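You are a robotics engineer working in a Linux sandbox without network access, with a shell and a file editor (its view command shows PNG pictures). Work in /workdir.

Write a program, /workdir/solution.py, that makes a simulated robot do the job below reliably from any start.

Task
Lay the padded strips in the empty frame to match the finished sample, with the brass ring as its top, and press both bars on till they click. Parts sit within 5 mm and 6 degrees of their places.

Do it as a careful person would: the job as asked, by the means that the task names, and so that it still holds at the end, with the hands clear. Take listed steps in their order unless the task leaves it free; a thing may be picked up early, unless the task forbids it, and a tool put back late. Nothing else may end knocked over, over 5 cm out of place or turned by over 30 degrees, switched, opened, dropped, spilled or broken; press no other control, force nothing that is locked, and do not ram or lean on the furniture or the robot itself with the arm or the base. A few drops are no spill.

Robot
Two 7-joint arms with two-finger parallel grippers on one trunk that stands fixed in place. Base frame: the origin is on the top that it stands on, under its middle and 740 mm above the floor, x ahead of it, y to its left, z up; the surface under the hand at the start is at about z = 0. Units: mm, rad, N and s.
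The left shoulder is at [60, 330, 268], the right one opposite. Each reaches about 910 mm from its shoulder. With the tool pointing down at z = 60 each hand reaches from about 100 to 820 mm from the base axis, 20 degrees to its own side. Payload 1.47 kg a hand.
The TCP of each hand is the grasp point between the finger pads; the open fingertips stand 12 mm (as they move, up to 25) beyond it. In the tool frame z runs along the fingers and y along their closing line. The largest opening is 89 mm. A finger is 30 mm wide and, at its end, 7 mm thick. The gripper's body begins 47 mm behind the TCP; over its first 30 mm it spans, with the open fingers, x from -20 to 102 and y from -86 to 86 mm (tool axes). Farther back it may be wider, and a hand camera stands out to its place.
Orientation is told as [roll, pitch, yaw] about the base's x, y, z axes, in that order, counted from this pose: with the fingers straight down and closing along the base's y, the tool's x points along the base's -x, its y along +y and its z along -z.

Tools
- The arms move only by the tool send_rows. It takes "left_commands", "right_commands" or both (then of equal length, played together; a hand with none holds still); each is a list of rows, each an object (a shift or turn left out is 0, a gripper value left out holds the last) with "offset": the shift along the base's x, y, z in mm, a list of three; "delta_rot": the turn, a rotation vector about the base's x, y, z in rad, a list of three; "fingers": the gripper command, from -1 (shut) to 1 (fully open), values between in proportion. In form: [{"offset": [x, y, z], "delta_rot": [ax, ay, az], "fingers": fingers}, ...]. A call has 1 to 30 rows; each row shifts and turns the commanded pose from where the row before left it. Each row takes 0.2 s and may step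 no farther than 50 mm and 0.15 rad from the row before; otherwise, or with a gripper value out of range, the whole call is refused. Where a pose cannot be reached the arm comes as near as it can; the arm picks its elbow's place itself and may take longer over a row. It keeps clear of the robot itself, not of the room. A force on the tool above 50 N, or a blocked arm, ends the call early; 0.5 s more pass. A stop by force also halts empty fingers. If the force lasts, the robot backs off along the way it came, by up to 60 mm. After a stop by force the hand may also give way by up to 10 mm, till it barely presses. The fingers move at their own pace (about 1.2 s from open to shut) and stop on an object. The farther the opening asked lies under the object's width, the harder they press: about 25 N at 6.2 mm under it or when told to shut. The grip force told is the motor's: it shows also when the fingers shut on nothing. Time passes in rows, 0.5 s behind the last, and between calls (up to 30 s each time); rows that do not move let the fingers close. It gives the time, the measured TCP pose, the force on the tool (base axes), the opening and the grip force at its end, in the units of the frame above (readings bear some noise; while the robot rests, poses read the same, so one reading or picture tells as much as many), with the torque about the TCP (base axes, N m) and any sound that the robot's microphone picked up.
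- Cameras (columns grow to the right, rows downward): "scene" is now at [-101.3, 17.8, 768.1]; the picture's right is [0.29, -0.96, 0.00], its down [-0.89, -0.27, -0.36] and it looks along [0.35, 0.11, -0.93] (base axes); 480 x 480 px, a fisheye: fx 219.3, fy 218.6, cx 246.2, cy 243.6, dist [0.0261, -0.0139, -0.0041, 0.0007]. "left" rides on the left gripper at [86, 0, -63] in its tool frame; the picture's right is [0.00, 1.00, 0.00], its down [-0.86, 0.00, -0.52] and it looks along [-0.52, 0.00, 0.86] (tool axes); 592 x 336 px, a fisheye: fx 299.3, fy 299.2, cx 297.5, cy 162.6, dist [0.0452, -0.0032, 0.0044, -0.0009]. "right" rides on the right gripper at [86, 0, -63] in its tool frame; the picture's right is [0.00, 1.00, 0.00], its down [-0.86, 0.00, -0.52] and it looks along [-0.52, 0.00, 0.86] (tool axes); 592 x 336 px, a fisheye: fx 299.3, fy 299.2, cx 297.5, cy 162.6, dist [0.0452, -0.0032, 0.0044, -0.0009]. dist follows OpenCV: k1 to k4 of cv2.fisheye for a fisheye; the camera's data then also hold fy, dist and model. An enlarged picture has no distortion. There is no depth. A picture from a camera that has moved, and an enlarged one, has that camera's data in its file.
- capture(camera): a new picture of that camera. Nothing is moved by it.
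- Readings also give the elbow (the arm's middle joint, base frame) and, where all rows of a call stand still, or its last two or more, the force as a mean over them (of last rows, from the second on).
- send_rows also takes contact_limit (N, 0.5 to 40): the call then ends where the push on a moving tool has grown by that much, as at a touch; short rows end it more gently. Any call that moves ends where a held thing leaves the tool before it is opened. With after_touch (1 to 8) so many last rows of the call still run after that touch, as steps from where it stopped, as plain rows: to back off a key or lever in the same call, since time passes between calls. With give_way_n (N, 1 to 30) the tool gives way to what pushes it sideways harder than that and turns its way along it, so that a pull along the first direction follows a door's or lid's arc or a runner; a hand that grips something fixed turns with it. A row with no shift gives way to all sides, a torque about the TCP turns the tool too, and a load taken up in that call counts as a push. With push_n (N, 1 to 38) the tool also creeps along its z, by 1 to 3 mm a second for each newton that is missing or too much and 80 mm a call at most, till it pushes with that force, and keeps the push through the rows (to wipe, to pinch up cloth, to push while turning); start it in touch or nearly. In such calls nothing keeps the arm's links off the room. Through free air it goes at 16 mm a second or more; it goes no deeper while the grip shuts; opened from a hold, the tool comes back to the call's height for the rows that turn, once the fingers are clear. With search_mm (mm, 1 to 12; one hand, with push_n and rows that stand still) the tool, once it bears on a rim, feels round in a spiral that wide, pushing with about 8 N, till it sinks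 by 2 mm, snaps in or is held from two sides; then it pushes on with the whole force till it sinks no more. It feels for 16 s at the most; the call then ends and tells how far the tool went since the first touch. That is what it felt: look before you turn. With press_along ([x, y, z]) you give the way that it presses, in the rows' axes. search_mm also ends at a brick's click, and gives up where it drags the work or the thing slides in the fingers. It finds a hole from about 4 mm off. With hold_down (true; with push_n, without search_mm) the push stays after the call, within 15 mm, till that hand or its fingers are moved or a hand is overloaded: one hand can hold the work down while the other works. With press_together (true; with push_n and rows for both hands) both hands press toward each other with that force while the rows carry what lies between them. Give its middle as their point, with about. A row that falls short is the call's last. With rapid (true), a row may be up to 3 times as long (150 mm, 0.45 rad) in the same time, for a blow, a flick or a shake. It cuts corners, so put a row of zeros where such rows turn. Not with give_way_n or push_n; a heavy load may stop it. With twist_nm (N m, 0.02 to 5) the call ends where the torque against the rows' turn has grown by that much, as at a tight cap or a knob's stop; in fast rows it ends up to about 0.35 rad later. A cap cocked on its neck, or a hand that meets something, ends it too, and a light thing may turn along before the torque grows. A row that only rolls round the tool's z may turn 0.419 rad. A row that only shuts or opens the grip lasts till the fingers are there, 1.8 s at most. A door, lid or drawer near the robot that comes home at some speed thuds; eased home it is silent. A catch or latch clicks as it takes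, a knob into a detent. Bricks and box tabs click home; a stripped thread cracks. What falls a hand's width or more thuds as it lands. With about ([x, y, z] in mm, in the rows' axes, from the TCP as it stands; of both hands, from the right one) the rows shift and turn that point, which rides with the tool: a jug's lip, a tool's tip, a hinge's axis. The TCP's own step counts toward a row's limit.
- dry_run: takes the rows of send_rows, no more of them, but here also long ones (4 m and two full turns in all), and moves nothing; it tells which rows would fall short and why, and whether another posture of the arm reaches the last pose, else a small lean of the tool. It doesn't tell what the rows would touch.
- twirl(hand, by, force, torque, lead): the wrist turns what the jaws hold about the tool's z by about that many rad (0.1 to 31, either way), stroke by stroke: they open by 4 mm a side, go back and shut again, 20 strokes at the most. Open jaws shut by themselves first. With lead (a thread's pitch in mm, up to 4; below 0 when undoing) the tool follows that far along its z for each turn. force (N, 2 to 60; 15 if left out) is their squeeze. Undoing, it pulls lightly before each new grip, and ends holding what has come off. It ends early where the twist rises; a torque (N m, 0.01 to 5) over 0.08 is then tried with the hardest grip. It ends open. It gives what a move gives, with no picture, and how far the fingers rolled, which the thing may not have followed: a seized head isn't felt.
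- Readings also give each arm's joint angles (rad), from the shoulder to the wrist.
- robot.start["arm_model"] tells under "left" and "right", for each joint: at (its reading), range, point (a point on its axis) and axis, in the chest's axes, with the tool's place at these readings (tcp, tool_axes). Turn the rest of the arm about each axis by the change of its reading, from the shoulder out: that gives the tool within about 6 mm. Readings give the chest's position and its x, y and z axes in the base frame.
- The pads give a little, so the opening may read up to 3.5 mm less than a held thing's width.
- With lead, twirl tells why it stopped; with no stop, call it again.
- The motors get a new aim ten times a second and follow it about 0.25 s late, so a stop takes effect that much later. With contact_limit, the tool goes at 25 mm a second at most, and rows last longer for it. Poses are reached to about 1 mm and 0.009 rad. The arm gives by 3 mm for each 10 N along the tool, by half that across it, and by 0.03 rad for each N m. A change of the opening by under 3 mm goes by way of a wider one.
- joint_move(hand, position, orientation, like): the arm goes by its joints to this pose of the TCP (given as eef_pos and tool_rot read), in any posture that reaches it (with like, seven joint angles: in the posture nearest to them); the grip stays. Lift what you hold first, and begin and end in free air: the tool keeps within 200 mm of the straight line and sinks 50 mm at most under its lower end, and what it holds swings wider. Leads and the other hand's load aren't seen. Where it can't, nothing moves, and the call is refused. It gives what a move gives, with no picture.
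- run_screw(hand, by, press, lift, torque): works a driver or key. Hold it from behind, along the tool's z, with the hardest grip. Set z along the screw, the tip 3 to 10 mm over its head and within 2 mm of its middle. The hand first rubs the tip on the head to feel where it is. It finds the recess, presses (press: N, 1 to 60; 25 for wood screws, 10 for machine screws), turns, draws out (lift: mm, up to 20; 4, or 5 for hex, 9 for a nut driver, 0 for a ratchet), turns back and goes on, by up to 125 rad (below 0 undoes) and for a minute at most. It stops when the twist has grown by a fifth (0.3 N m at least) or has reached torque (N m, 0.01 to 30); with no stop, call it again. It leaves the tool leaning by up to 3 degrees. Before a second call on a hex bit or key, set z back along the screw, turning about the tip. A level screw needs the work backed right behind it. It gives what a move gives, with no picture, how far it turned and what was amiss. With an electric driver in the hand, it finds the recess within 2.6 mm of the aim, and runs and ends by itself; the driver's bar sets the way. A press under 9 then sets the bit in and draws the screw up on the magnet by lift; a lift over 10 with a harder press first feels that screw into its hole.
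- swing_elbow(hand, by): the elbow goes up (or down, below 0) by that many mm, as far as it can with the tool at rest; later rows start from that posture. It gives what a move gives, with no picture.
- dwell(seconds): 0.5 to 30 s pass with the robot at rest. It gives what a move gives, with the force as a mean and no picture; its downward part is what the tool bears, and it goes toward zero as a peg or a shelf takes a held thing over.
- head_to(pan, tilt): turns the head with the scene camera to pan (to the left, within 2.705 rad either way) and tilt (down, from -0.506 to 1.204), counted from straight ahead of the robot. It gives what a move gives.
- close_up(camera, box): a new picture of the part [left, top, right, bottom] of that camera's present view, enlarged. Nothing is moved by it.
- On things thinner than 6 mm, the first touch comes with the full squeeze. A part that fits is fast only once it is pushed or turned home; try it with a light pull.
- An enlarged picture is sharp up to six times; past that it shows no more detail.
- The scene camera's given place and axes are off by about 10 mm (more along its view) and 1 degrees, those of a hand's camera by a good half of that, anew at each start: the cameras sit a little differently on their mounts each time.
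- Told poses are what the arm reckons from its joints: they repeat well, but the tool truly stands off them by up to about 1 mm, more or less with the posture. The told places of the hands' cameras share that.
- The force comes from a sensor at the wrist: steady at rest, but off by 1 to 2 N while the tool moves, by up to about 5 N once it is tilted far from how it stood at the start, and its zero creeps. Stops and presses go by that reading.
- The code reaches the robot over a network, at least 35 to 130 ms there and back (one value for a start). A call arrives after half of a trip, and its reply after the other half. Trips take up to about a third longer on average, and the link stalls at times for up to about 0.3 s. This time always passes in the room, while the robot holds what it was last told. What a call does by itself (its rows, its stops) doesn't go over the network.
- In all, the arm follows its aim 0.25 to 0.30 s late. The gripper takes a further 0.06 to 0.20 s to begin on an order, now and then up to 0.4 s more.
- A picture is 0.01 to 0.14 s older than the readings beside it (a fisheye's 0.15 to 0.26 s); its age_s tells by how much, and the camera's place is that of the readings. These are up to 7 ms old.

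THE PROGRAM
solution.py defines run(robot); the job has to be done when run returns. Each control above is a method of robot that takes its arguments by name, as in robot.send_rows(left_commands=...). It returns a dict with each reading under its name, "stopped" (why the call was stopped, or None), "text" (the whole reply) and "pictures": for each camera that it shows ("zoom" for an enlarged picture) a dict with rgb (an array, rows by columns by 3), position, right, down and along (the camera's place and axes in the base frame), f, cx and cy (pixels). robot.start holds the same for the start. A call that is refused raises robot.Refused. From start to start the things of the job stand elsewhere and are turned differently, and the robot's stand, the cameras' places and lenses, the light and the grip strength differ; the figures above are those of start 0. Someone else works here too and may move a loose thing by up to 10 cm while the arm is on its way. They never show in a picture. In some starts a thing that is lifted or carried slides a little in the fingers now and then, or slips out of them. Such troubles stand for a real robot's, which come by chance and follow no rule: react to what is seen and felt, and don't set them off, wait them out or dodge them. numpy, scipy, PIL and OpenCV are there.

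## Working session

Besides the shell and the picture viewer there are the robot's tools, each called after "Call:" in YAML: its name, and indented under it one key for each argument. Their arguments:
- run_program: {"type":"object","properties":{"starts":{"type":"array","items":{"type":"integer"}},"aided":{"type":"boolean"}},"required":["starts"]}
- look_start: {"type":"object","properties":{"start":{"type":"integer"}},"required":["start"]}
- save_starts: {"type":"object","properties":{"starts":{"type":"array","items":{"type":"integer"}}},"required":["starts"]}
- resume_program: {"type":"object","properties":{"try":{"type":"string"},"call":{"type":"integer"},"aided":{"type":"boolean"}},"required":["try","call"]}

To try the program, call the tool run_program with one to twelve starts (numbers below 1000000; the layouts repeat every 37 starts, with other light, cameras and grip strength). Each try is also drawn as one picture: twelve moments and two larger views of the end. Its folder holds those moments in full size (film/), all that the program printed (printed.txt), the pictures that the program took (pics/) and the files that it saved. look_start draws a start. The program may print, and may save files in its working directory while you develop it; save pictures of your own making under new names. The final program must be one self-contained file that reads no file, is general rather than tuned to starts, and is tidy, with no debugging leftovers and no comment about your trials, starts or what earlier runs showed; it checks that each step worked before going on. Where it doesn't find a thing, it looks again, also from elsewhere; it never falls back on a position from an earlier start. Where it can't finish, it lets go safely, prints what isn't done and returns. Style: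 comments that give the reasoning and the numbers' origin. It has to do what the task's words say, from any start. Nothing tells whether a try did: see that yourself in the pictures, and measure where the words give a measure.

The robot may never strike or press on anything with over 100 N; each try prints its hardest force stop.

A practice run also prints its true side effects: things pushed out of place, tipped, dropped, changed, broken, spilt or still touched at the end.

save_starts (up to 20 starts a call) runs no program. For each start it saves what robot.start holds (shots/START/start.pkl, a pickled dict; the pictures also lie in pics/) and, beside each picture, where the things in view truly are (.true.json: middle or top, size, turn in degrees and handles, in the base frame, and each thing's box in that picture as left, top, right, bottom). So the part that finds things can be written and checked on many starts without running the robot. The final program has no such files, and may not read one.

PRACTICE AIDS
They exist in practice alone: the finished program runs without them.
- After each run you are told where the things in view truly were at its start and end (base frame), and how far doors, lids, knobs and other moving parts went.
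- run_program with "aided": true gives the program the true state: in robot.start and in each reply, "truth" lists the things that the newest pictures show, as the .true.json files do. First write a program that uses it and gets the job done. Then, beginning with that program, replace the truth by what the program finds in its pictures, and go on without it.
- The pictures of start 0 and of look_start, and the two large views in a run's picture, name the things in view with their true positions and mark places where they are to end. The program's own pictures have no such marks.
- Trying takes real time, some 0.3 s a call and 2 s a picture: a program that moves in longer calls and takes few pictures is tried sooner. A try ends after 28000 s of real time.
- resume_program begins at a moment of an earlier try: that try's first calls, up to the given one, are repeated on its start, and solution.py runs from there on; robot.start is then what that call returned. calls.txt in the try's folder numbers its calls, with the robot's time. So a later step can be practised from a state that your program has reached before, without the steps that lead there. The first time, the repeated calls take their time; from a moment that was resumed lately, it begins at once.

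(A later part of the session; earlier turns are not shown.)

```bash
cd /workdir; sed -n 1,560p src/e_job.py
```

```text
# ---------------------------------------------------------------------------- the job

DEPTH = 5.5       # how far the tips reach down a strip's sides; it drops that far when let go
ASIDE = 3.5       # how far off its place a strip is lowered: more than all errors together
OVERRUN = 0.4     # how far past its place it is slid, which closes up the ones before it
DEEP = 10.0       # the same for a part that is to be tipped: loosened, it still stays between them
TIPPED = 0.65     # how far it is tipped in the hand; the lower finger then just clears the table
SWEEP = 24.0      # the level stroke with which the upper finger rolls it the rest of the way
HOVER = 112.0     # from this height the hand's camera sees all four rails
SNAP = 1.5        # how far a bar sinks as it clicks, felt with the fingertips
DIP = 8.0         # in a tight gap, how much lower one end is held than the middle
STEPS = 24        # allowed for one part; it needs two, and two more each time it is put down
TOP = FLOOR + HIGH
LEANS = (0, 0.3, -0.3, 0.45, -0.45, 0.6, -0.6, 0.85, -0.85)   # of a hand, to get past the robot


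@dataclass
class Grasp:
    arm: Arm
    part: Part
    tool: Pose
    held: Pose      # the part in the tool's axes
    width: float    # of the part between the fingers
    opening: float  # of the fingers on their way down
    direct: bool    # held like this, the part can go straight to its place
    slid: bool = False    # it may hang lower or more aslant than held says
    tries: int = 0        # how often it has set out for its place in this hold


def load_of(part, held):
    """A held part as balls in the tool's axes."""
    radius = part.half[2] + 2
    ends = held([(radius - 2 - part.half[0], 0, 0), (part.half[0] + 2 - radius, 0, 0)])
    return chain(*ends, radius)


def best_offset(half):
    """Where along a part it is best held: the camera sees 68 mm of it, and the end must show."""
    return min(0, 68 - half)


def near_any(point, places):
    return any(np.linalg.norm((point - place)[:2]) < 28 for place in places)


def lifted(tool, by):
    """Drawn back along the fingers."""
    return tool.shifted(-by * tool.R[:, 2])


class Job:
    def __init__(self, robot):
        self.robot, self.readings, self.furniture = robot, dict(robot.start), []
        self.arms = [Arm(robot, hand, self.readings, self.furniture) for hand in HANDS]
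        self.arms[0].other, self.arms[1].other = self.arms[::-1]
        self.scene_mount = np.zeros(6)
        self.frame = self.sample = self.lay = self.chart = self.holding = None
        self.parts, self.ready = [], False
        self.pushed_from = []   # where the fingers have gone down to push something

    # ------------------------------------------------------------------------ finding things

    def scene(self, box=None):
        if box is None:
            return View(self.robot.capture(camera="scene")["pictures"]["scene"], self.scene_mount)
        reply = self.robot.close_up(camera="scene", box=[int(np.clip(v, 0, 480)) for v in box])
        return View(reply["pictures"]["zoom"], self.scene_mount)

    def block_sample(self, view):
        view.block_box(self.sample, (-130, -150, -50), (130, 150, 20))

    def read_the_sample(self):
        """Looks up the pattern, enlarged so that its seams show."""
        for pan in (0.0, 0.3, -0.3):
            # At this tilt the picture's middle rows hold the whole table and the easel.
            self.robot.head_to(pan=pan, tilt=1.1)
            self.robot.dwell(seconds=0.5)
            u, v = find_sample(self.scene())
            found = read_sample(self.scene((u - 45, v - 45, u + 45, v + 45)))
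            if found:
                break
        else:
            raise Trouble("the sample can't be made out")
        if pan:
            self.robot.head_to(pan=0.0, tilt=1.1)
            self.robot.dwell(seconds=0.5)
        self.sample, self.lay, colours = found
        self.parts = []
        for n, x, y, length, along_x in cabin():
            along = self.lay @ (X if along_x else Y)
            slot = Pose(self.lay @ (x, y, FLOOR + HIGH / 2), axes_of(along, Z))
            self.parts.append(Part(colours[n], (length, WIDE if n else SQUARE, HIGH), slot))
        for side in (1, -1):
            self.parts.append(Part("brown", BAR, Pose((0, side * PEG_ACROSS, RAIL + BAR[2] / 2))))

    def survey(self):
        """Charts the table from the scene camera, with both arms out of the way."""
        for arm in self.arms:
            arm.park()
        views = [self.scene(box) for box in ((50, 135, 260, 345), (146, 120, 346, 320),
                                             (232, 135, 442, 345))]
        body = np.vstack([POLE] + [arm.body() for arm in self.arms])
        for view in views:
            view.block_balls(body[:, :3], body[:, 3] + 8)
            self.block_sample(view)
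        self.chart = Chart(views, (-40, -1020), (820, 1020))
        # The easel: the leaning sample with all behind it, and the ledge that it stands on.
        foot = Pose.flat(*self.sample.p[:2], 0, np.arctan2(*self.sample.R[1::-1, 0]))
        self.furniture[:] = self.chart.find_walls() + [
            (self.sample, (-118, -125, -200), (118, 145, 8)),
            (foot, (-105, -75, 0), (105, 150, 35))]

    def calibrate(self, arm):
        """Finds the hand camera's true place, and with it the frame's; then feels for the felt."""
        for _ in range(3):
            bearing = np.arctan2(*(self.frame.p - arm.shoulder)[1::-1])
            views, outward = [], turn(Z, bearing) @ X
            for psi, z in ((0.5, 215), (1.7, 150), (2.9, 215), (4.1, 150), (5.5, 215)):
                # The camera's axis leans 0.55 rad back toward the tool.
                aimed = Pose(X * (CAMERA[0] - 0.42 * (z + 50)), DOWN)
                poses = [Pose.flat(*(self.frame.p - back * outward)[:2], z, bearing + psi + more)
                         @ aimed for back in (0, 50, 100) for more in (0, 0.25, -0.25)]
                good = np.flatnonzero(arm.feasible(poses, arm.opening)[1] > 10)
                if len(good):
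                    arm.travel(poses[good[0]])
                    views.append(arm.look())
                    if len(views) == 1:
                        self.spot_frame(views[0])
            found = len(views) >= 3 and fit_mount(views, self.frame)
            if found:
                arm.mount, self.frame = found
                break
            self.survey()
            self.spot_frame(self.chart)
        else:
            raise Trouble(f"the {arm.hand} hand's views of the frame don't agree")
        R = turn(Z, -0.3) @ straight_down(arm.pose)
        poses = [Pose(self.frame.p + (FLOOR + fingertip(0)) * Z + off * outward, R)
                 for off in (0, -60, 60)]
        good = np.flatnonzero(arm.feasible(poses, 0)[1] > 5)
        if len(good):
            touch = poses[good[0]]
            arm.travel(lifted(touch, 70))
            arm.move(lifted(touch, 10), opening=0)
            arm.grip(0)
            if not arm.feel(lifted(touch, -4), 2.5, step=1.5):
                arm.tip_error = np.clip(arm.pose.p[2] - touch.p[2], -2.5, 2.5)
            arm.move(lifted(touch, 90), opening=34)

    def spot_frame(self, source):
        """Finds the frame roughly in a chart or a view, wherever it lies there."""
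        if isinstance(source, View):
            self.block_sample(source)
            source = Chart([source], self.frame.p[:2] - 260, self.frame.p[:2] + 260)
        found = source.find_frame()
        if found is None:
            return False
        frame, ring_seen = found
        # Once the work has begun, a yellow piece in the hand could pass for the ring.
        if self.ready or not ring_seen:
            if self.frame is None:
                return False
            quarters = np.round(wrap(self.frame.yaw - frame.yaw) / (np.pi / 2))
            frame = slid(frame, (0, 0, quarters * np.pi / 2))
        self.frame = frame
        return True

    def check_frame(self, arm, view):
        """Measures the frame anew: sliding strips in shifts it, and someone may have moved it."""
        covered = [np.sign(p.slot.p[1]) for p in self.parts if p.is_bar and p.done]
        found = fit_frame(view, self.frame, covered)
        if found is None:
            poses = [arm.pose.shifted((0, 0, up)) for up in (120, 70)]
            for pose, gap in zip(poses, arm.feasible(poses, arm.opening)[1]):
                if gap > 5:
                    arm.move(pose)
                    self.spot_frame(arm.look())
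                    break
            return False
        self.frame = found
        return True

    def look_at_frame(self):
        """Measures the frame with an empty hand."""
        for _ in range(2):
            poses = [self.overlooks(self.frame @ Pose(R=turn(Z, a) @ DOWN))[0]
                     for a in np.arange(4) * np.pi / 2]
            ways = [(np.abs(q - arm.q).max() + 2 * arm.parked, arm, pose) for arm in self.arms
                    for pose, q, gap in zip(poses, *arm.feasible(poses, arm.opening)) if gap > 5]
            if ways:
                _, arm, pose = min(ways, key=lambda way: way[0])
                arm.travel(pose)
                if self.check_frame(arm, arm.look()):
                    return
        self.survey()
        self.spot_frame(self.chart)

    def blobs(self, chart, colour):
        """The chart's patches of a colour that may be loose parts."""
        allowed = self.free_table(chart.points)
        if colour == "brown":
            allowed &= (~chart.within(self.frame, np.array([OUTER, OUTER]), 9)
                        | chart.within(self.frame, np.array([INNER, INNER]), -12))
        if colour == "yellow":
            allowed &= ~chart.within(self.frame @ Pose(Y * RING), np.array([17, 17]))
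        for part in self.parts:
            if part.done and kind(part) == colour:
                allowed &= ~chart.within(self.frame @ part.slot, part.half, 7)
        # A strip that fell may show its grey backing.
        turned_over = colour not in ("white", "brown") and any(
            part.fell and not part.done and kind(part) == colour for part in self.parts)
        return chart.blobs(colour, allowed) + (self.blobs(chart, "white") if turned_over else [])

    def assign(self, chart, parts):
        """Gives these parts the chart's patches that suit their lengths and are no other's."""
        for colour in {kind(part) for part in parts}:
            wanted = [part for part in parts if kind(part) == colour]
            others = [p for p in self.parts if kind(p) == colour and p.pose and p not in wanted]
            blobs = [b for b in self.blobs(chart, colour)
                     if not near_any(b.pose.p, [p.pose.p for p in others if not p.done])]
            # The further columns stand for not being seen: a misfit of 30 mm is as likely.
            cost = np.tile([99.0] * len(blobs) + [30.0] * len(wanted), (len(wanted), 1))
            for (i, part), (j, blob) in itertools.product(enumerate(wanted), enumerate(blobs)):
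                short = part.size[0] - blob.length
                if not near_any(blob.pose.p, part.mirages):
                    cost[i, j] = 12 + short / 10 if blob.cut and short > 12 else abs(short)
            for i, j in zip(*linear_sum_assignment(cost)):
                if j < len(blobs):
                    wanted[i].pose = Pose(blobs[j].pose.p * (1, 1, 0) + 13 * Z, blobs[j].pose.R)

    def resurvey(self):
        """Finds all loose parts anew; those out of the scene camera's sight keep their places."""
        self.survey()
        loose = [p for p in self.parts if not p.done and (
            p.pose is None or self.chart.seen[self.chart.within(Pose(p.pose.p), p.half)].all())]
        for part in loose:
            part.pose = None
        self.assign(self.chart, loose)

    def search(self, part):
        """Takes a few wide views with the hands, first of what the scene camera can't see."""
        points = self.chart.points[::8, ::8]
        # The parts are laid out for both hands to reach, round the frame.
        likely = np.where(self.chart.seen[::8, ::8], 0.05, 1.0) * self.free_table(points)
        likely *= np.exp(-(np.linalg.norm(points - self.frame.p, axis=-1) / 600) ** 4)
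        poses = [Pose.flat(x, y, 250, yaw) @ Pose(R=DOWN) for x, y, yaw in itertools.product(
            range(100, 700, 110), range(-690, 700, 115), np.arange(8) * np.pi / 4)]
        sights = np.array([in_sight(pose, points) for pose in poses])
        free = np.array([arm.feasible(poses, arm.opening)[1] > 15 for arm in self.arms])
        for _ in range(5):
            worth = (sights * likely * part.searched).sum((1, 2)) * free
            # The arm that is down already is preferred, as a change of arms takes long.
            worth *= [[0.5 if arm.parked else 1] for arm in self.arms]
            k, i = np.unravel_index(worth.argmax(), worth.shape)
            part.searched = part.searched * np.where(sights[i], 0.5, 1)
            self.arms[k].travel(poses[i])
            view, middle = self.view_for(part, self.arms[k]), poses[i].p[:2]
            part.searched *= np.where(sights[i] & view.shows(view.project(points)), 0.05, 1)
            self.assign(Chart([view], middle - 340, middle + 340),
                        [p for p in self.left_over() if p.pose is None])
            if part.pose:
                return
        # It may have been passed over after all; those places get another and milder look.
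        part.mirages.clear()
        part.doubts += 1
        raise Trouble(f"{part} is nowhere to be seen")

    def view_for(self, part, arm):
        """A hand's view without the sample and the laid strips that could be taken for the part."""
        view = arm.look()
        self.block_sample(view)
        for other in self.parts:
            if other.done and kind(other) == kind(part):
                view.block_box(self.frame @ other.slot, -other.half - 2, other.half + 2)
        return view

    def look_at(self, part, margin=20.0, opposite=None):
        """A view of the part and that much round it: if it can be had, close, aslant and broadside.

        Broadside, a long strip fits into the picture and shows which of its sides is cloth.
        Each view is taken from a new place, as glare or a shadow may have spoilt the last.
        """
        level, half = part.footprint()
        points = level(box_points(-(half + margin) * (1, 1, 0), (half + margin) * (1, 1, 0), 5))
        # How high the tool stands; how far the camera is behind and beside the part, by its height.
        z, slant, side, yaw = np.array(list(itertools.product(
            (115, 170, 250), (0.5, 0.25, 0.7), (0, 0.45, -0.45), np.arange(16) * np.pi / 8))).T
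        height = z - CAMERA[2] - HIGH
        places = np.stack([CAMERA[0] - slant * height, side * height, z], 1)
        poses = [Pose.flat(*level.p[:2], 0, level.yaw + a) @ Pose(p, DOWN)
                 for a, p in zip(yaw, places)]
        eyes = np.array([pose(CAMERA) for pose in poses])
        across = level.inv()(eyes)[:, 1] / height
        if opposite is None:
            across = np.abs(across)
        else:
            across *= -np.sign(level.inv()(opposite.pose.p)[1])
        liking = (25 * np.mean([in_sight(pose, points) for pose in poses], 1) - z / 60
                  + 10 * np.minimum(across, 0.45) - 3 * np.abs(slant - 0.5) - 2 * np.abs(side))
        for eye in part.eyes:
            liking -= 3 * np.exp(-((eyes - eye) ** 2).sum(1) / 70 ** 2)
        grasp, ways = self.best_grasp(part), []
        for arm in self.arms:
            q, gaps = arm.feasible(poses, arm.opening)
            effort = np.abs(q - arm.q).max(1) / 2 + 3 * (grasp is not None and grasp.arm is not arm)
            ways += [(effort[i] - liking[i], arm.hand, i, arm) for i in np.flatnonzero(gaps > 10)]
        if not ways:
            raise self.mirage(part, f"no hand can look at {part}")
        *_, i, arm = min(ways)
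        part.eyes.append(eyes[i])
        note("look", arm.hand, z=z[i], slant=slant[i], side=side[i], across=across[i])
        arm.travel(poses[i])
        return self.view_for(part, arm)

    def place_of(self, part):
        return self.frame @ part.slot if part.done else part.pose

    def in_frame(self, point):
        return np.abs(self.frame.inv()(point)[:2]).max() < OUTER + 10

    def guesses(self, part, view):
        """Level poses and lengths to start from: the last known, and the view's patches."""
        around, eye = part.pose.p[:2], view.pose.p
        yield part.pose.level(), part.size[0]
        chart = Chart([view], around - 240, around + 240)
        blobs = self.blobs(chart, kind(part))
        if part.fell and kind(part) == "white":
            blobs += chart.blobs("bright", chart.within(self.frame, np.array([OUTER, OUTER])))
        for blob in blobs:
            short, fell_in = part.size[0] - blob.length, self.in_frame(blob.pose.p)
            if short > -60 and (short < 45 or blob.cut or fell_in):
                # Its middle is half-way up a tray's step, or it fell on the strips in the frame.
                for z in (13, 33)[:1 + fell_in]:
                    place = eye + (blob.pose.p - eye) * (eye[2] - z - 3) / (eye[2] - Chart.HEIGHT)
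                    yield Pose(place - 3 * Z, blob.pose.R), blob.length

    def locate(self, part, view):
        """Finds the part in a hand's view near where it was last seen, telling it by its length."""
        fits = [Patch([view], part, pose).fit(length) for pose, length in self.guesses(part, view)]
        note("locate", part, *[(fmt(f.pose), fmt(f.length), fmt(f.score), min(f.ends)) for f in fits])
        # Parts bear out 0.7 of their area or more.
        fits = [fit for fit in fits if fit.score > max(0.4, 0.6 - 0.07 * part.doubts)
                and not near_any(fit.pose.p, part.mirages)]
        # One view doesn't tell the height, which leaves the length open by up to 10 mm.
        suiting = [fit for fit in fits if abs(fit.length - part.size[0]) < 12 + 4 * part.doubts]
        if suiting:
            part.pose = max(suiting, key=lambda fit: (
                fit.score + 0.15 * min(fit.ends) - abs(fit.length - part.size[0]) / 50
                - np.linalg.norm(fit.pose.p - part.pose.p) / 500
                - 0.2 * near_any(fit.pose.p, part.doubted))).pose
            return True
        for fit in fits:
            if near_any(fit.pose.p, [part.pose.p]) and min(fit.ends) > 0:
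                self.exchange(part, fit)
        return False

    def exchange(self, part, fit):
        """Where what was taken for the part is another strip of its colour, they swap places."""
        for other in self.left_over():
            if (other is not part and kind(other) == kind(part)
                    and abs(other.size[0] - fit.length) < 8):
                part.mirages.append(fit.pose.p)
                elsewhere = other.pose and not near_any(other.pose.p, part.mirages)
                part.pose = other.pose if elsewhere else None
                other.pose, other.mirages = fit.pose, []
                raise Trouble(f"what was taken for {part} is {other}")

    def find(self, part):
        """Looks ever more widely until a hand's view shows the part; gives that view."""
        if part.pose is None:
            self.resurvey()
        if part.pose is None:
            self.search(part)
        # Someone may have moved it by up to 100 mm.
        for margin in (20, 100):
            view = self.look_at(part, margin)
            if self.locate(part, view):
                return view
        raise self.mirage(part, f"{part} isn't where it seemed to be")

    @staticmethod
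    def mirage(part, why):
        """Gives up the part's place, so that it is next looked for elsewhere."""
        part.mirages.append(part.pose.p)
        part.pose = None
        return Trouble(why)

    def measure(self, part):
        """Finds just how the part lies, and tells whether both its ends were seen."""
        views = [self.find(part)]
        grasp, guess = self.best_grasp(part), part.pose.level()
        # The view from just over the grasp is the most exact; after doubts others are tried too.
        if grasp and part.doubts % 3 < 2:
            self.approach(grasp, part)
            views.append(self.view_for(part, grasp.arm))
        else:
            views.append(self.look_at(part, opposite=views[0]))
        grounds = (0, FLOOR, RAIL, TOP) if self.in_frame(part.pose.p) else (0, TRAY)
        while True:
            patch = Patch(views, part, guess).fit(part.size[0])
            fit = fit_lying(views, part, patch.pose, grounds)
            note("fit", part, fit.pose, q=patch.score, L=patch.length, o=fit.score, e=patch.ends, truth=true_of(part, fit.pose))
            dump("fit", views, part, guess)
            if min(patch.score, fit.score + 0.2) < max(0.4, 0.6 - 0.05 * part.doubts):
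                part.doubts += 1
                part.doubted.append(part.pose.p)
                raise Trouble(f"the views of {part} don't agree")
            part.pose, misfit = fit.pose, abs(patch.length - part.size[0])
            plain = upright(fit.pose) and not (part.is_bar and part.fell)
            if len(views) > 2 or (plain and min(patch.ends) > 0 and misfit < 6):
                break
            # A look from the other side shows a hidden end, and which side is the backing.
            views.append(self.look_at(part, opposite=views[0]))
        if misfit > 9:
            self.exchange(part, patch)
        if misfit > 9 + 3 * part.doubts:
            raise self.mirage(part, f"what was taken for {part} is {patch.length:.0f} mm long")
        return min(patch.ends) > 0 and misfit < 9

    # ------------------------------------------------------------------------ taking and moving

    def slot_tools(self, part, held):
        """The tool's poses with the part in its place, either way round."""
        return [self.frame @ part.slot @ Pose(R=turn(Z, a)) @ held.inv() for a in (0, np.pi)]

    def overlooks(self, tool):
        """Poses turned like tool whose camera stands just inside the frame's nearest rail."""
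        R = straight_down(tool)
        middle = self.frame.p + 32 * R[:, 0] + HOVER * Z
        toward = (tool.p - middle) * (1, 1, 0)
        return [Pose(middle + share * toward, R) for share in (0, 0.4, 0.8)]

    def way_in(self, arm, part, held):
        """A pose to look at the frame from and the pose that lays the part, or None."""
        ways = []
        for tool in self.slot_tools(part, held):
            # It starts above and beside its place, and the same hand presses it afterward.
            start = tool.shifted(Z * 60 + 10 * unit((tool.p - arm.shoulder) * (1, 1, 0)))
            poses = self.overlooks(tool) + [tool, start, tool.shifted(tool.R[:, 0] * held.p[0])]
            q, gaps = arm.feasible(poses, part.size[1] + 8, NO_LOAD)
            for i in range(3):
                if min(gaps[3:].min(), gaps[i] - 5) > 0:
                    cost = np.abs(q[i] - arm.q).max() + i + max(0, 25 - gaps[3]) / 10
                    ways.append((cost, poses[i], tool))
        return min(ways, key=lambda way: way[0])[1:] if ways else None

    def placers(self, part):
        """The arms that reach the part's place."""
        held = Pose((best_offset(part.half[0]), 0, fingertip(WIDE) + HIGH / 2 - DEPTH), DOWN)
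        return [arm for arm in self.arms if self.way_in(arm, part, held)]

    @staticmethod
    def holds(part, pose, skew):
        """The ways to take the part from above with the fingers turned by skew, and their costs.

        Each is a grasp that has no arm yet.
        """
        up = np.abs(pose.R[2]).argmax()
        # A part that isn't upright is taken by its face and backing, so that it can be tipped.
        ways = [(pose, 1 if up == 2 else 2)]
        if up == 2 and part.is_square:
            ways.append((pose @ Pose.flat(0, 0, 0, np.pi / 2), 1))
        elif upright(pose) and part.size[0] < 75:
            ways.append((pose, 0))
        # A bar's hard cap must lie wholly between the pads or, upside down, well under the tips.
        depth = CAP + 2 if part.is_bar and up == 2 else DEPTH if upright(pose) else DEEP
        # 5 mm at each finger; where they didn't get down, on the part or beside it, less or more.
        room = (10, 7, 14)[len(part.failed) % 3]
        for (pose, closing), flip in itertools.product(ways, (1, -1)):
            z, y = pose.R[:, up] * np.sign(pose.R[2, up]), flip * pose.R[:, closing]
            top = Pose(pose.p + z * part.half[up], axes_of(np.cross(y, z), z))
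            half = part.half[3 - up - closing]
            width = part.width(pose.R) if closing else part.size[0]
            opening = room + min(width / np.cos(skew) + 30 * np.tan(skew),
                                 width * np.cos(skew) + 2 * half * np.sin(skew))
            best = best_offset(half)
            offsets = {best, *(s * max(0, half - 14) for s in (-1, -0.6, -0.3, 0.3, 0.6, 1))}
            for offset, lean, twist in itertools.product(offsets, LEANS, {skew, -skew}):
                tips, R = (offset, 0, -depth), turn(Y, lean) @ DOWN
                square, tool = (lifted(top @ Pose(tips, turn(Z, a) @ R), fingertip(width))
                                for a in (0, twist))
                plain = (lean == skew == 0 and closing == 1 and upright(pose)
                         and -0.3 * half <= offset - best <= (half < 50) * 0.3 * half)
                # Fingers that shut askew turn the part square to them, more or less.
                yield (abs(offset - best) / 15 + abs(lean) * 10 + 2 * (closing == 0),
                       Grasp(None, part, tool, square.inv() @ pose, width, min(opening, 89),
                             direct=plain, slid=skew > 0))

    def crowding(self, part, tools, openings):
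        """For each of the hand's poses, a cost of coming near other parts, rails or the table."""
        near = [(self.place_of(p), -p.half, p.half) for p in self.parts if p.pose and p is not part]
        near += [(slid(self.frame, (0, 0, k * np.pi / 2)), (-OUTER, INNER, 0), (OUTER, OUTER, RAIL))
                 for k in range(4)]
        balls = np.array([np.column_stack([tool(hand[:, :3]), hand[:, 3]])
                          for tool, hand in zip(tools, map(hand_balls, openings))])
        return (2 * np.maximum(0, 4 - box_gaps(balls, near))
                + 100 * ((balls[..., 2] - balls[..., 3]).min(1) < 2))

    def best_grasp(self, part, pose=None, skews=(0, 0.3, 0.6)):
        """The best way to take the part as it lies, or None; askew only if no other is left."""
        costs, grasps = zip(*self.holds(part, pose or part.pose, skews[0]))
        tools, ranked = [g.tool for g in grasps], []
        costs = costs + self.crowding(part, tools, [g.opening for g in grasps])
        poses = tools + [lifted(tool, 45) for tool in tools]
        for arm in self.arms:
            q, gaps = arm.feasible(poses, grasps[0].opening, NO_LOAD)
            gaps = gaps.reshape(2, -1).min(0)
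            for i in np.flatnonzero(gaps > 0):
                failed = sum(g.arm is arm and np.linalg.norm(g.tool.p - tools[i].p) < 15
                             and np.trace(g.tool.R.T @ tools[i].R) > 2.96 for g in part.failed)
                ranked.append((costs[i] + 20 * failed + np.abs(q[i] - arm.q).max() + 2 * arm.parked
                               + np.interp(gaps[i], (0, 3, 20), (20, 4, 0)), arm, grasps[i]))
        # Putting it down to take it anew is worth a cost of 25.
        best = (80, None)
        for cost, arm, grasp in sorted(ranked, key=lambda r: r[0]):
            if cost >= best[0]:
                break
            direct = grasp.direct and self.way_in(arm, part, grasp.held) is not None
            cost += 25 * (not direct)
            if cost < best[0]:
                best = (cost, replace(grasp, arm=arm, direct=direct,
                                      tool=lifted(grasp.tool, arm.tip_error),
                                      held=grasp.held.shifted(Z * arm.tip_error)))
        return self.best_grasp(part, pose, skews[1:]) if best[1] is None and skews[1:] else best[1]

    def take(self, part):
        """Grips the part and lifts it clear, unless it lies so near its place as to be pushed."""
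        whole = self.measure(part)
        grasp, near_home = self.best_grasp(part), self.nearly_home(part)
        # Where two pushes haven't put it right, it is taken out again.
        part.pushes += near_home
        near_home = near_home and part.pushes % 3 > 0
        if grasp is None or (len(part.failed) > 2 and not near_home):
            self.shove(part)
            return
        # With an end hidden it could be the other strip of its colour: it's put out in the open.
        arm, grasp.direct = grasp.arm, grasp.direct and whole
        self.approach(grasp, part)
        if near_home:
            if not part.is_bar:
                self.push_home(arm, part)
            self.press_home(arm, part, arm.clicks)
            return
        if arm.feel(grasp.tool):
            arm.settle(grasp.tool, 0.6)
        elif not upright(part.pose) and arm.pose.p[2] - grasp.tool.p[2] < DEEP - DEPTH + 0.5:
            # That isn't deep enough to tip it, but it is to carry it to where there is more room.
            arm.move(lifted(arm.aim, 0.7))
            grasp.slid = True
        else:
            part.failed.append(grasp)
            raise Trouble(f"the fingers didn't get down beside {part}")
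        arm.grip(0)
        note("grip", arm.hand, arm.pose, want=grasp.tool.p, width=arm.opening, direct=grasp.direct, skew=grasp.slid)
        self.check_grip(grasp, part)
        # The pads have put it midway between them.
        held = arm.pose.inv() @ grasp.tool @ grasp.held
        grasp.held = Pose(held.p * (1, 0, 1), grasp.held.R)
```

```bash
cd /workdir; sed -n 561,1152p src/e_job.py | head -c 29000
```

```text
        arm.load = load_of(part, grasp.held)
        self.holding = grasp
        # Back the way that the fingers came, which is known to be free, and then up.
        back = lifted(arm.aim, 45)
        lowest = (back(arm.load[:, :3])[:, 2] - arm.load[:, 3]).min()
        up = back.shifted(Z * max(0, CLUTTER + 18 - lowest))
        arm.move(lifted(arm.aim, 12), back, up, step=15)
        self.still_held(grasp, part)

    @staticmethod
    def check_grip(grasp, part):
        """The opening reads 0.2 mm under the size, so it tells a strip's width from its height."""
        gripped, part.felt = grasp.arm.opening, None
        allowed = 2.0 if grasp.width > 30 or grasp.width == STEM else 0.9
        if abs(gripped + 0.2 - grasp.width) > allowed:
            part.misgrips += 1
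            part.fell |= part.is_bar
            widths = [w for w in map(part.width, part.rolls)
                      if abs(gripped + 0.2 - w) < (2.0 if w == STEM else 0.4)]
            if gripped < 2:
                part.doubted.append(part.pose.p)
            aslant = grasp.slid or part.failed or part.misgrips > len(widths) + 1
            if gripped < STEM - 2 or not aslant:
                part.felt = widths[0] if widths else None
                grasp.arm.grip(grasp.opening)
                raise Trouble(f"the fingers shut to {gripped:.1f} mm on {part}")
            # On bare table it will come to lie on one of its faces.
            grasp.width, grasp.slid, grasp.direct = gripped, True, False
        part.misgrips = 0

    def push(self, part, level, pushes, gap, newtons):
        """Makes the best of these pushes with the shut fingers; gives how far the thing went.

        Each is the point to push on and the way to go, both in level's axes, and a cost.
        The fingers go down gap mm behind that point.
        """
        options, yaws = [], np.arange(8) * np.pi / 4
        for (point, way, cost), yaw, lean in itertools.product(pushes, yaws, LEANS):
            R = turn(Z, yaw) @ turn(Y, lean) @ DOWN
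            # The shut fingertips measure 30 by 14 mm.
            tips = box_points((-15, -7, fingertip(0)), (15, 7, fingertip(0))) @ R.T
            back = unit(way) * ((tips @ unit(way)).max() + gap)
            options.append((level @ Pose(point - back - Z * tips[:, 2].min(), R),
                            level.R @ (way + gap * unit(way)), cost + 10 * abs(lean)))
        starts, ways, costs = zip(*options)
        # A push that is needed again from the same place hasn't worked.
        costs += 3 * self.crowding(part, starts, [0] * len(starts)) + [
            20 * sum(near_any(start.p, [p]) for p in self.pushed_from) for start in starts]
        poses = [*starts, *(s.shifted(Z * 45) for s in starts), *map(Pose.shifted, starts, ways)]
        ranked = []
        for arm in self.arms:
            gaps = arm.feasible(poses, 0)[1].reshape(3, -1).min(0)
            ranked += [(costs[i] - min(gaps[i], 10) / 2, i, arm) for i in np.flatnonzero(gaps > 0)]
        if not ranked:
            raise Trouble(f"no hand can get at {part or 'the frame'}")
        _, i, arm = min(ranked, key=lambda r: r[0])
        start, way, went = lifted(starts[i], arm.tip_error), ways[i], 0
        note("push", arm.hand, start, way=way, cost=_)
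        self.pushed_from.append(start.p)
        arm.grip(0)
        arm.travel(start.shifted(Z * 45))
        if arm.feel(start):
            arm.feel(start.shifted(way), newtons)
            went = max(0, (arm.pose.p - start.p) @ unit(way) - gap)
        arm.move(arm.aim.shifted(-4 * unit(way)), arm.aim.shifted(Z * 50 - 4 * unit(way)))
        arm.grip(32)
        return went * unit(way)

    def shove(self, part):
        """Pushes a part that can't be gripped by 35 mm toward more room."""
        level, half = part.footprint()
        room = self.room(~self.occupied(part))
        outline = box_points(-half * (1, 1, 0), half * (1, 1, 0), 5)
        spots = [(X, 0), (-X, 0), *itertools.product((Y, -Y), (-0.7, 0, 0.7))]
        pushes = [((X * at - way) * half, 35 * way,
                   -np.minimum(self.chart.at(room, level(outline + 35 * way)), 25).mean())
                  for way, at in spots]
        part.failed.clear()
        part.doubts += 1
        # A strip slides at under 1 N; more means that it has met something.
        part.pose = part.pose.shifted(self.push(part, level, pushes, 4, 3.0))

    def shift_frame(self):
        """Pushes the frame away from a shoulder where someone has moved it too near to work in."""
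        self.look_at_frame()
        note("frame", self.frame)
        if self.placers(self.left_over()[0]):
            return
        trial, pushes = copy.copy(self), []
        for way in (Y, X, -X):
            for far in range(5, 101, 5):
                trial.frame = self.frame @ Pose(way * far)
                if all(trial.placers(part) for part in self.left_over()):
                    # Outward if it can be, as trays stand close by at its sides; but it
                    # should stay within 50 mm of its place.
                    cost = far / 5 - 20 * self.frame.R[0] @ way + 25 * (far > 40)
                    # Drawn by the inside of its leading rail or bar, it runs straighter than
                    # pushed from behind. The fingertips stay above the felt and the trays.
                    ahead = way * INNER + Z * (TRAY + 1.5)
                    if way[1] and self.parts[-2].done:
                        ahead = way * (PEG_ACROSS - BAR[1] / 2) + Z * (TOP + 2)
                    pushes += [(ahead, way * (far + 6), cost),
                               (Z * (TRAY + 1.5) - way * OUTER, way * (far + 6), cost + 5)]
                    break
        if not pushes:
            raise Trouble("no hand reaches into the frame")
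        # It slides at about 2 N.
        self.frame = self.frame.shifted(self.push(None, self.frame, pushes, 6, 7.0))

    def free_table(self, points):
        """Which of the points are clear of the furniture and of the robot's white feet."""
        free = points[..., 0] > 0
        for arm in self.arms:
            free &= np.linalg.norm((points - arm.shoulder)[..., :2], axis=-1) > 70
        for pose, low, high in self.furniture:
            free &= box_distance(pose.inv()(points), low, high) > 5
        return free

    def occupied(self, part):
        """The chart's cells that the frame, the other loose parts, furniture or robot stand on."""
        chart = self.chart
        taken = ~self.free_table(chart.points) | chart.within(Pose(), np.array([50, 50]))
        taken |= chart.within(self.frame, np.array([OUTER, RING + 15]), 10)
        for other in self.left_over():
            if other.pose and other is not part:
                taken |= chart.within(*other.footprint(), 5)
        return taken

    @staticmethod
    def room(free):
        """For each of the chart's cells, how far it is to the nearest one that isn't free."""
        cells = cv2.distanceTransform(np.pad(free, 1).astype(np.uint8), cv2.DIST_L2, 5)
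        return cells[1:-1, 1:-1] * Chart.CELL

    def approach(self, grasp, part):
        """To 45 mm short of the grasp."""
        arm, above = grasp.arm, lifted(grasp.tool, 45)
        try:
            if np.abs(arm.postures([above])[0][0] - arm.q).max() > 0.5:
                arm.travel(above)
            arm.move(above, opening=grasp.opening)
        except Trouble:
            part.failed.append(grasp)
            raise
        if abs(arm.opening - grasp.opening) > 1.5:
            arm.grip(grasp.opening)

    def let_go(self, part, pose):
        self.holding.arm.load, self.holding, part.pose = NO_LOAD, None, pose
        part.failed, part.mirages, part.doubted = [], [], []
        part.searched, part.facing = 1.0, np.zeros(2)

    def still_held(self, grasp, part):
        if grasp.arm.opening < grasp.width - 5:
            raise Trouble(f"{part} slipped out of the fingers")

    def in_hand(self, grasp, part, view):
        """Measures how the held part sits: between the pads it can only slide and pitch."""
        tool, best = grasp.arm.pose, (0, grasp.held)
        # Its edges can't be told against another part of its colour.
        view = copy.copy(view)
        for other in self.parts:
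            if other is not part and other.pose and kind(other) == kind(part):
                view.block_box(self.place_of(other), -other.half - 3, other.half + 3)
        for along in sorted(np.arange(-198, 199, 9), key=abs):
            guess = grasp.held @ Pose(X * along)
            if abs(guess.p[0]) < part.half[0] + 10 and best[0] < 0.55:
                # Most often it sits as it was taken, so that is believed more readily.
                for belief, depth, pitch in ((1.0, 0.3, 0.004), (0.8, 2.5, 0.08)):
                    fit = fit_part([view], part, tool @ guess, (5, 0.5, depth, 0.002, pitch, 0.005),
                                   (5, 2.5, 1))
                    # The end under the camera tells the place well; the far one only roughly.
                    near, far = fit.ends[::1 if guess.R[0, 0] > 0 else -1]
                    sure = (fit.score * top_agrees(view, part, fit.pose) * belief
                            * (near if near >= 0 else far / 2) * (0.8 if along else 1))
                    best = max(best, (sure, tool.inv() @ fit.pose), key=lambda b: b[0])
        note("in hand", grasp.held, best[1], sure=best[0])
        dump("hand", [view], part, tool @ grasp.held, tool=tool)
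        return best

    def free_spots(self, grasp, part, axes):
        """Where the held part, turned to axes and any yaw, can be put, as (x, y, yaw, tool)."""
        arm, chart, free = grasp.arm, self.chart, ~self.occupied(part)
        # Closing fills in the places of the parts that have been taken away since.
        room = np.maximum(*(self.room(free & (cv2.morphologyEx(
            np.uint8(chart.like[ground] > 0.5), cv2.MORPH_CLOSE, chart.disc(22)) > 0))
            for ground in ("wood", "tray")))
        balls = np.vstack([hand_balls(grasp.width + 8), arm.load])
        # Close to the robot the hands can hardly turn, and the floor there passes for the table.
        places = chart.points[::12, ::12][room[::12, ::12] > 30] * (1, 1, 0)
        places, spots = places[places[:, 0] > 240], []
        for yaw in np.arange(0, 2 * np.pi, np.pi / 8):
            tool = part.resting(0, 0, turn(Z, yaw) @ axes, 0) @ grasp.held.inv()
            centres = tool(balls[:, :3])
            low = centres[:, 2] - balls[:, 3] < CLUTTER
            spare = (chart.at(room, places[:, None] + centres[low]) - balls[low, 3]).min(1)
            # The chart is good to about 10 mm.
            spots += [(np.linalg.norm(p - arm.pose.p) / 200 + np.linalg.norm(p - self.frame.p) / 100
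                       - min(s, 45) / 8 + 5 * near_any(p, part.put),
                       *p[:2], yaw, tool.shifted(p)) for p, s in zip(places, spare) if s > 12]
        spots = sorted(spots, key=lambda spot: spot[0])[:900]
        if not spots:
            return []
        q, gaps = arm.feasible([spot[-1].shifted(Z * up) for up in (0, 65) for spot in spots],
                               grasp.width + 8)
        order = sorted(np.flatnonzero(gaps.reshape(2, -1).min(0) > 12),
                       key=lambda i: spots[i][0] + np.abs(q[i] - arm.q).max())
        return [spots[i][1:] for i in order]

    def set_down(self, grasp, part):
        """Puts the part where it can be taken better, tipping it a quarter turn toward upright."""
        arm, up = grasp.arm, np.abs(part.pose.R[2]).argmax()
        y, z = grasp.held.R[1].round(), np.eye(3)[up] * np.sign(part.pose.R[2, up])
        level = axes_of(np.cross(y, z), z).T
        # Rolled about x, the face that looks along +y or -y comes up.
        way = 0 if upright(part.pose) or grasp.slid else level[1, 2] or 1
        spots = self.free_spots(grasp, part, turn(X, way * TIPPED) @ level)
        grasp.tries += 1
        if not spots:
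            raise Trouble(f"there is no room to put {part} down")

        def outcome(spot):
            return part.resting(*spot[:2], turn(Z, spot[2]) @ turn(X, way * np.pi / 2) @ level, 0)

        def handy(spot):
            again = self.best_grasp(part, outcome(spot), skews=(0,))
            return again and again.direct

        placers = self.placers(part)
        likely = [spot for spot in spots
                  if any(270 < np.hypot(*(spot[:2] - a.shoulder[:2])) < 660 for a in placers)]
        spot = next(filter(handy, likely[:8]), (likely or spots)[0])
        tool = spot[-1]
        note("set down", np.array(spot[:3]), tool, way=way)
        part.put.append(outcome(spot).p)
        arm.travel(tool.shifted(Z * 65))
        self.still_held(grasp, part)
        if arm.feel(tool.shifted(Z * (TRAY + 8)), 3.0, step=5):
            arm.feel(tool.shifted(Z * -6), 2.0, step=2)
        if grasp.slid or arm.pose.p[2] > tool.p[2] + TRAY + 4:
            # If it hangs aslant, its lower end touches first; 8 N turn it level between the pads.
            arm.feel(tool.shifted(Z * -6), 8.0)
        note("down", arm.pose, want=tool.p, force=arm.force)
        if arm.pose.p[2] > tool.p[2] + TRAY + 8 and not grasp.slid:
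            raise Trouble(f"{part} met something above the table")
        arm.grip(grasp.width + (4.5 if way else 8))
        self.let_go(part, outcome(spot))
        part.fell |= bool(way or grasp.slid)
        if way:
            part.facing = part.pose.R[:2, 2]
            # Loosened, it leans back on the upper finger, which rolls it over its edge.
            arm.move(arm.aim.shifted(turn(Z, spot[2]) @ Y * -way * SWEEP + 2 * Z), step=4)
        arm.move(lifted(arm.aim, 20), lifted(arm.aim, 20).shifted(Z * 50), step=20)
        peek(arm, part)

    # ------------------------------------------------------------------------ laying

    def over_frame(self, grasp, part):
        """Carries the part over the frame and measures both; gives the pose that lays it."""
        arm = grasp.arm
        for _ in range(3):
            way = self.way_in(arm, part, grasp.held)
            if way is None:
                break
            arm.travel(way[0])
            self.still_held(grasp, part)
            view, hover = arm.look(), arm.aim
            held = self.check_hold(grasp, part, view)
            if held is None:
                part.doubts += 1
                grasp.slid, grasp.direct = True, False
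                raise Trouble(f"{part} doesn't sit in the fingers as it was taken")
            grasp.held, arm.load = held, load_of(part, held)
            # Held near its end, the hand's own small turns would swing the other end too far.
            if abs(held.p[0]) > 0.7 * part.half[0] + 2:
                break
            view.block_box(hover @ held, -part.half - 2, part.half + 2)
            if self.check_frame(arm, view):
                note("frame", self.frame)
                return max(self.slot_tools(part, held), key=lambda t: t.R[:, 1] @ way[1].R[:, 1])
        grasp.direct = False
        raise Trouble(f"{part} can't be laid as it is held, or the frame isn't where it was")

    def check_hold(self, grasp, part, view):
        """How the part sits in the hand, or None. A slide is believed once two views show it."""
        arm, hover, pale = grasp.arm, grasp.arm.aim, part.colour in CHECKS
        # The first four put the part's end against something else than the felt.
        asides = [hover.shifted(hover.R @ by) for by in ((110, 0, 0), (0, 150, 0), (0, -150, 0),
                                                         (-230, 0, 0), (70, 0, 0), (0, 0, -80))]
        poses = [p for p, gap in zip(asides, arm.feasible(asides, arm.opening)[1]) if gap > 5]
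        # Pale cloth in the hand's shadow hardly shows against the felt, so it isn't tried there.
        poses = [None] * (not pale) + poses
        # One that has pitched between the pads still fits a level hold by about 0.55.
        need = 0.3 if pale else max(0.3, 0.62 - 0.1 * part.doubts)
        seen, best = [grasp.held], (need, None)
        for k, pose in enumerate(poses):
            if pose:
                arm.move(pose)
                view = arm.look()
            self.still_held(grasp, part)
            sure, held = self.in_hand(grasp, part, view)
            if sure > 0.3:
                if any(abs(held.p[0] - other.p[0]) < 3 for other in seen):
                    best = max(best, (sure, held), key=lambda b: b[0])
                seen.append(held)
            if best[1] and best[0] > (0.6 if pale else 0.75) - 0.05 * k:
                break
        return best[1]

    def room_for_tips(self, grasp, tool):
        """How far over the pose tool the fingertips stay just above the strips that lie there."""
        reach = fingertip(grasp.width) + grasp.arm.tip_error
        tips = tool([(x, s * (grasp.width / 2 + 3.5), reach) for x in (-15, 15) for s in (1, -1)])
        over_strips = any(box_distance((self.frame @ p.slot).inv()(tips)[:, :2], -p.half[:2],
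                                       p.half[:2]).min() < 2 for p in self.parts if p.done)
        return (TOP + 1.0 - tips[:, 2].min()) * over_strips

    def free_sides(self, part):
        """The ways along and across a strip's place in which nothing has been laid yet."""
        away, axis = self.frame.R @ self.lay @ (-1, 1, 0), self.frame.R @ part.slot.R[:, 0]
        return axis * (axis @ away), away - axis * (axis @ away)

    def lay_strip(self, grasp, part):
        arm = grasp.arm
        home = self.over_frame(grasp, part)
        rise = max(1.2, self.room_for_tips(grasp, home))
        along, across = self.free_sides(part)
        against_rail = (self.frame.R @ part.slot.p) @ across > INNER - WIDE
        # After a misfit it starts farther off, to sweep home whatever stuck out into its place;
        # but toward a rail's pegs there are only 5.5 mm, so the middle of that is tried first.
        aside, by_pegs = ((ASIDE, 3.2), (9, 4.2), (16, 2))[part.misfits % 3]
        by_along, by_across = (
            way * (by_pegs if against_rail and abs(way @ self.frame.R[:, 1]) > 0.5 else aside)
            for way in (along, across))
        note("lay", home, rise=rise, tight=against_rail, aside=aside)
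        start = home.shifted(by_along + by_across)
        arm.move(start.shifted(Z * 60), start.shifted(Z * (HIGH + 8)))
        part.misfits += 1
        if against_rail:
            # The gap is hardly wider than the strip. The rail is lower than the strips, so this
            # one is first slid against them over it; then its leading end is dipped, to meet
            # the end rail while the other end still clears the one opposite.
            step = RAIL - FLOOR
            high = self.lower(grasp, part, start.shifted(Z * step), max(rise - step, 2.5))
            level = home.shifted(by_along - OVERRUN * across + Z * (step + high))
            arm.move(level, step=2)
            arm.settle(level)
            note("level", arm.pose, want=level.p, force=arm.force)
            middle = Pose(self.frame(part.slot.p))
            dip = turn(np.cross(along, Z), DIP / part.half[0])
            dipped = middle @ Pose(R=dip) @ middle.inv() @ home
            # It no longer presses on its neighbours, or it would drag the frame along by them.
            end = dipped.shifted(Z * max(DIP + high - 0.5, self.room_for_tips(grasp, dipped))
                                 - 2 * OVERRUN * along)
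            lag = (arm.aim.p - arm.pose.p) * (1, 1, 0)
            end = end.shifted(Z * self.lower(grasp, part, end.shifted(by_along + lag), 0))
        else:
            high = self.lower(grasp, part, start, rise)
            end = home.shifted(Z * high - OVERRUN * (along + across))
        arm.move(end, step=2)
        arm.settle(end)
        note("end", arm.pose, want=end.p, force=arm.force, turn=rotvec(end.R @ arm.pose.R.T))
        self.still_held(grasp, part)
        arm.grip(grasp.width + 7)
        self.let_go(part, self.frame @ part.slot)
        self.press_home(arm, part, arm.clicks)

    @staticmethod
    def lower(grasp, part, floor, height):
        """Lowers the held part to that height over the pose floor; gives where it is left."""
        arm = grasp.arm
        if arm.feel(floor.shifted(Z * height), 3.0):
            return height
        met = arm.pose.p[2] - floor.p[2]
        note("lower", arm.pose, met=met, force=arm.force)
        # Rails and strips stand 8 to 18 mm over the felt. A touch much lower than that only
        # means that the part hangs low in the fingers; a higher one, that it hangs aslant.
        if met > HIGH + 1:
            grasp.slid, grasp.direct = True, False
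        if met > 4.5:
            raise Trouble(f"{part} met something {met:.1f} mm too high")
        return max(height, met + 1)

    def nearly_home(self, part):
        """Whether the part lies flat in its place, or a strip so near that no finger fits in."""
        off = (self.frame @ part.slot).inv() @ part.pose
        if not upright(off) or abs(off.p[2]) > 3:
            return False
        if part.is_bar:
            return np.abs(off.p).max() < 3 and abs(np.sin(off.yaw)) < 0.04
        along, across = np.array(self.free_sides(part)) @ (part.pose.p - self.frame(part.slot.p))
        skew = np.sin(2 * off.yaw) / 2 if part.is_square else np.sin(off.yaw)
        return -3 < along < part.half[0] and -3 < across < 25 and abs(skew) < 0.35

    def push_home(self, arm, part):
        """Pushes a strip into its place with the shut fingers, from the side and then the end."""
        along, across = self.free_sides(part)
        tool = max(self.slot_tools(part, Pose(Z * (fingertip(0) + HIGH / 2 - DEPTH), DOWN)),
                   key=lambda t: t.R[:, 1] @ arm.pose.R[:, 1]).shifted(Z * arm.tip_error)
        corners = part.pose(box_points(-part.half, part.half)) - self.frame(part.slot.p)
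        # In line with an outermost strip there may stand a peg; the fingers pass outside it.
        outward = (self.frame.R @ part.slot.p) @ across
        past_peg = across * np.sign(outward) * 9 * (abs(outward) > INNER - WIDE)
        # The shut fingertips measure 14 by 30 mm.
        for way, half, finger, abreast in (
                (across, part.half[1], 7, along * (corners.mean(0) @ along)),
                (along, part.half[0], 15, past_peg)):
            out = (corners @ way).max() - half
            if out > 1.5:
                end = tool.shifted(abreast + way * (half + finger - OVERRUN))
                start = end.shifted(way * (out + 4))
                note("push", start, out=out)
                arm.travel(lifted(start, 40))
                arm.grip(0)
                if arm.feel(start, 3.0):
                    arm.move(end, step=3)
                    arm.settle(end)
                elif out > 5:
                    # Less than that may be the error of the look alone.
                    raise Trouble(f"the fingers didn't get down beside {part}")
                peek(arm, part)
                arm.move(arm.aim.shifted(way * 2), lifted(arm.aim.shifted(way * 2), 40))

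    def press(self, arm, point, newtons):
        """Presses on a point with the shut fingertips; gives how much higher it felt it."""
        touch = Pose(point + Z * (fingertip(0) + arm.tip_error), straight_down(arm.pose))
        above = lifted(touch, 14)
        if np.linalg.norm((arm.pose.p - touch.p)[:2]) > 2 or arm.opening > 2:
            arm.move(Pose((*arm.aim.p[:2], max(above.p[2], arm.aim.p[2] + 9)), arm.aim.R), above)
            arm.grip(0)
        arm.feel(lifted(touch, -3 - 0.4 * newtons), newtons, step=2.0)
        note("press", newtons, high=arm.pose.p[2] - touch.p[2], force=arm.force)
        return arm.pose.p[2] - touch.p[2]

    def press_home(self, arm, part, clicks):
        """Presses on a part that lies in its place, and calls it done if it lies as it should."""
        place = self.frame @ part.slot
        if part.is_bar:
            # Free of the fingers, it centres itself on the pegs as it is pressed.
            for side, newtons in ((0, 10.0), (1, 25.0), (-1, 25.0), (0, 25.0)):
                # Over a peg, or as near to it as the arm reaches.
                points = place([(side * x, 0, BAR[2] / 2 - SNAP) for x in (PEG_ALONG, 55, 30, 0)])
                gaps = arm.feasible([Pose(p + Z * fingertip(0), arm.aim.R) for p in points], 0)[1]
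                proud = self.press(arm, points[np.argmax([*(gaps[:-1] > 0), True])], newtons)
                part.clicked |= arm.clicks > clicks
                # Still on top of a peg, it isn't forced; but a click can jolt the hand back as far.
                if abs(proud) < 2 if part.clicked else abs(proud) > PEG - 3:
                    break
            if not part.clicked:
                print(f"no click was heard from {part}")
        else:
            # A light touch tells whether it lies on the felt; a firm one frees it if it's wedged.
            proud = self.press(arm, place(Z * HIGH / 2), 3.0)
            if proud > 1.5:
                proud = self.press(arm, place(Z * HIGH / 2), 12.0)
        part.done = abs(proud) < 2
        arm.move(arm.aim.shifted(Z * 8), arm.aim.shifted(Z * 55), opening=32)
        if not part.done:
            part.fell |= part.is_bar
            raise Trouble(f"{part} doesn't lie flat in its place: its top is off by {proud:.1f} mm")
        part.pose = place

    def fit_bar(self, grasp, part):
        arm, clicks, part.clicked = grasp.arm, grasp.arm.clicks, False
        home = self.over_frame(grasp, part)
        middle = self.frame @ part.slot
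        arm.move(home.shifted(Z * 50), home.shifted(Z * (PEG + 5)))
        # The pegs' chamfers catch it from 1.3 mm off. If it comes down on their tops instead,
        # it is tried that much to each side and turned each way, as along, across and yaw.
        singly = [s * np.array(by) for by in ((0, 1.1, 0), (1.4, 0, 0), (0, 0, 0.014))
                  for s in (1, -1)]
        for by in [(0, 0, 0), *singly, *box_points((-1.6, -1.3, 0), (1.6, 1.3, 0))[::2]]:
            above = (slid(middle, by) @ middle.inv() @ home).shifted(Z * (PEG + 2.5))
            arm.move(arm.aim.shifted(Z * (above.p[2] - arm.aim.p[2])), above)
            arm.settle(above)
            arm.feel(arm.aim.shifted(Z * -PEG), 8.0, step=1.5)
            note("on pegs", np.array(by), high=arm.pose.p[2] - home.p[2], force=arm.force)
            self.still_held(grasp, part)
            if arm.pose.p[2] - home.p[2] < PEG - 3:
                break
        else:
            raise Trouble(f"{part} doesn't find the pegs")
        arm.grip(grasp.width + 10)
        self.let_go(part, middle)
        self.press_home(arm, part, clicks)

    # ------------------------------------------------------------------------ the whole

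    def prepare(self):
        """Reads the sample, finds the frame and the parts, and fits the cameras to them."""
        if not self.furniture:
            # Nothing is known of the room yet, but straight up from the start the way is free.
            for arm in self.arms:
                arm.joint_move(PARKED)
        self.read_the_sample()
        self.survey()
        if not self.spot_frame(self.chart):
            raise Trouble("the frame can't be found")
        first = self.frame
        for arm in sorted(self.arms, key=lambda a: -np.linalg.norm(a.shoulder - self.frame.p)):
            self.calibrate(arm)
            note("calibrated", arm.hand, self.frame, mount=arm.mount * (1, 1, 1, 100, 100, 100), tip=arm.tip_error)
        # The frame, now known well, shows how far the scene camera's told place is off,
        # provided that it still stands where that camera first saw it.
        self.survey()
        seen = self.chart.find_frame()
        if (seen and np.linalg.norm(first.p - seen[0].p) < 6
                and np.linalg.norm(first.p - self.frame.p) < 40):
            off = self.frame.p - seen[0].p
            self.scene_mount[:3] += off @ self.chart.views[0].told.R
            self.sample = self.sample.shifted(off)
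        else:
            self.spot_frame(self.chart)
        self.resurvey()
        self.ready = True
        save(self, "prep")

    def step(self):
        """The next thing to do, from what is known now."""
        grasp = self.holding
        if not self.ready:
            self.prepare()
        elif grasp is None and not self.placers(self.left_over()[0]):
            self.shift_frame()
        elif grasp is None:
            self.take(self.left_over()[0])
        elif not grasp.direct or grasp.tries > 1:
            # After two failures in one hold, the hold itself is in doubt.
            grasp.slid |= grasp.tries > 1
            self.set_down(grasp, grasp.part)
        else:
            grasp.tries += 1
            (self.fit_bar if grasp.part.is_bar else self.lay_strip)(grasp, grasp.part)

    def left_over(self):
        return [part for part in self.parts if not part.done]

    def recover(self):
        """After trouble: a lost part is written off, and the hands go up out of the clutt
```

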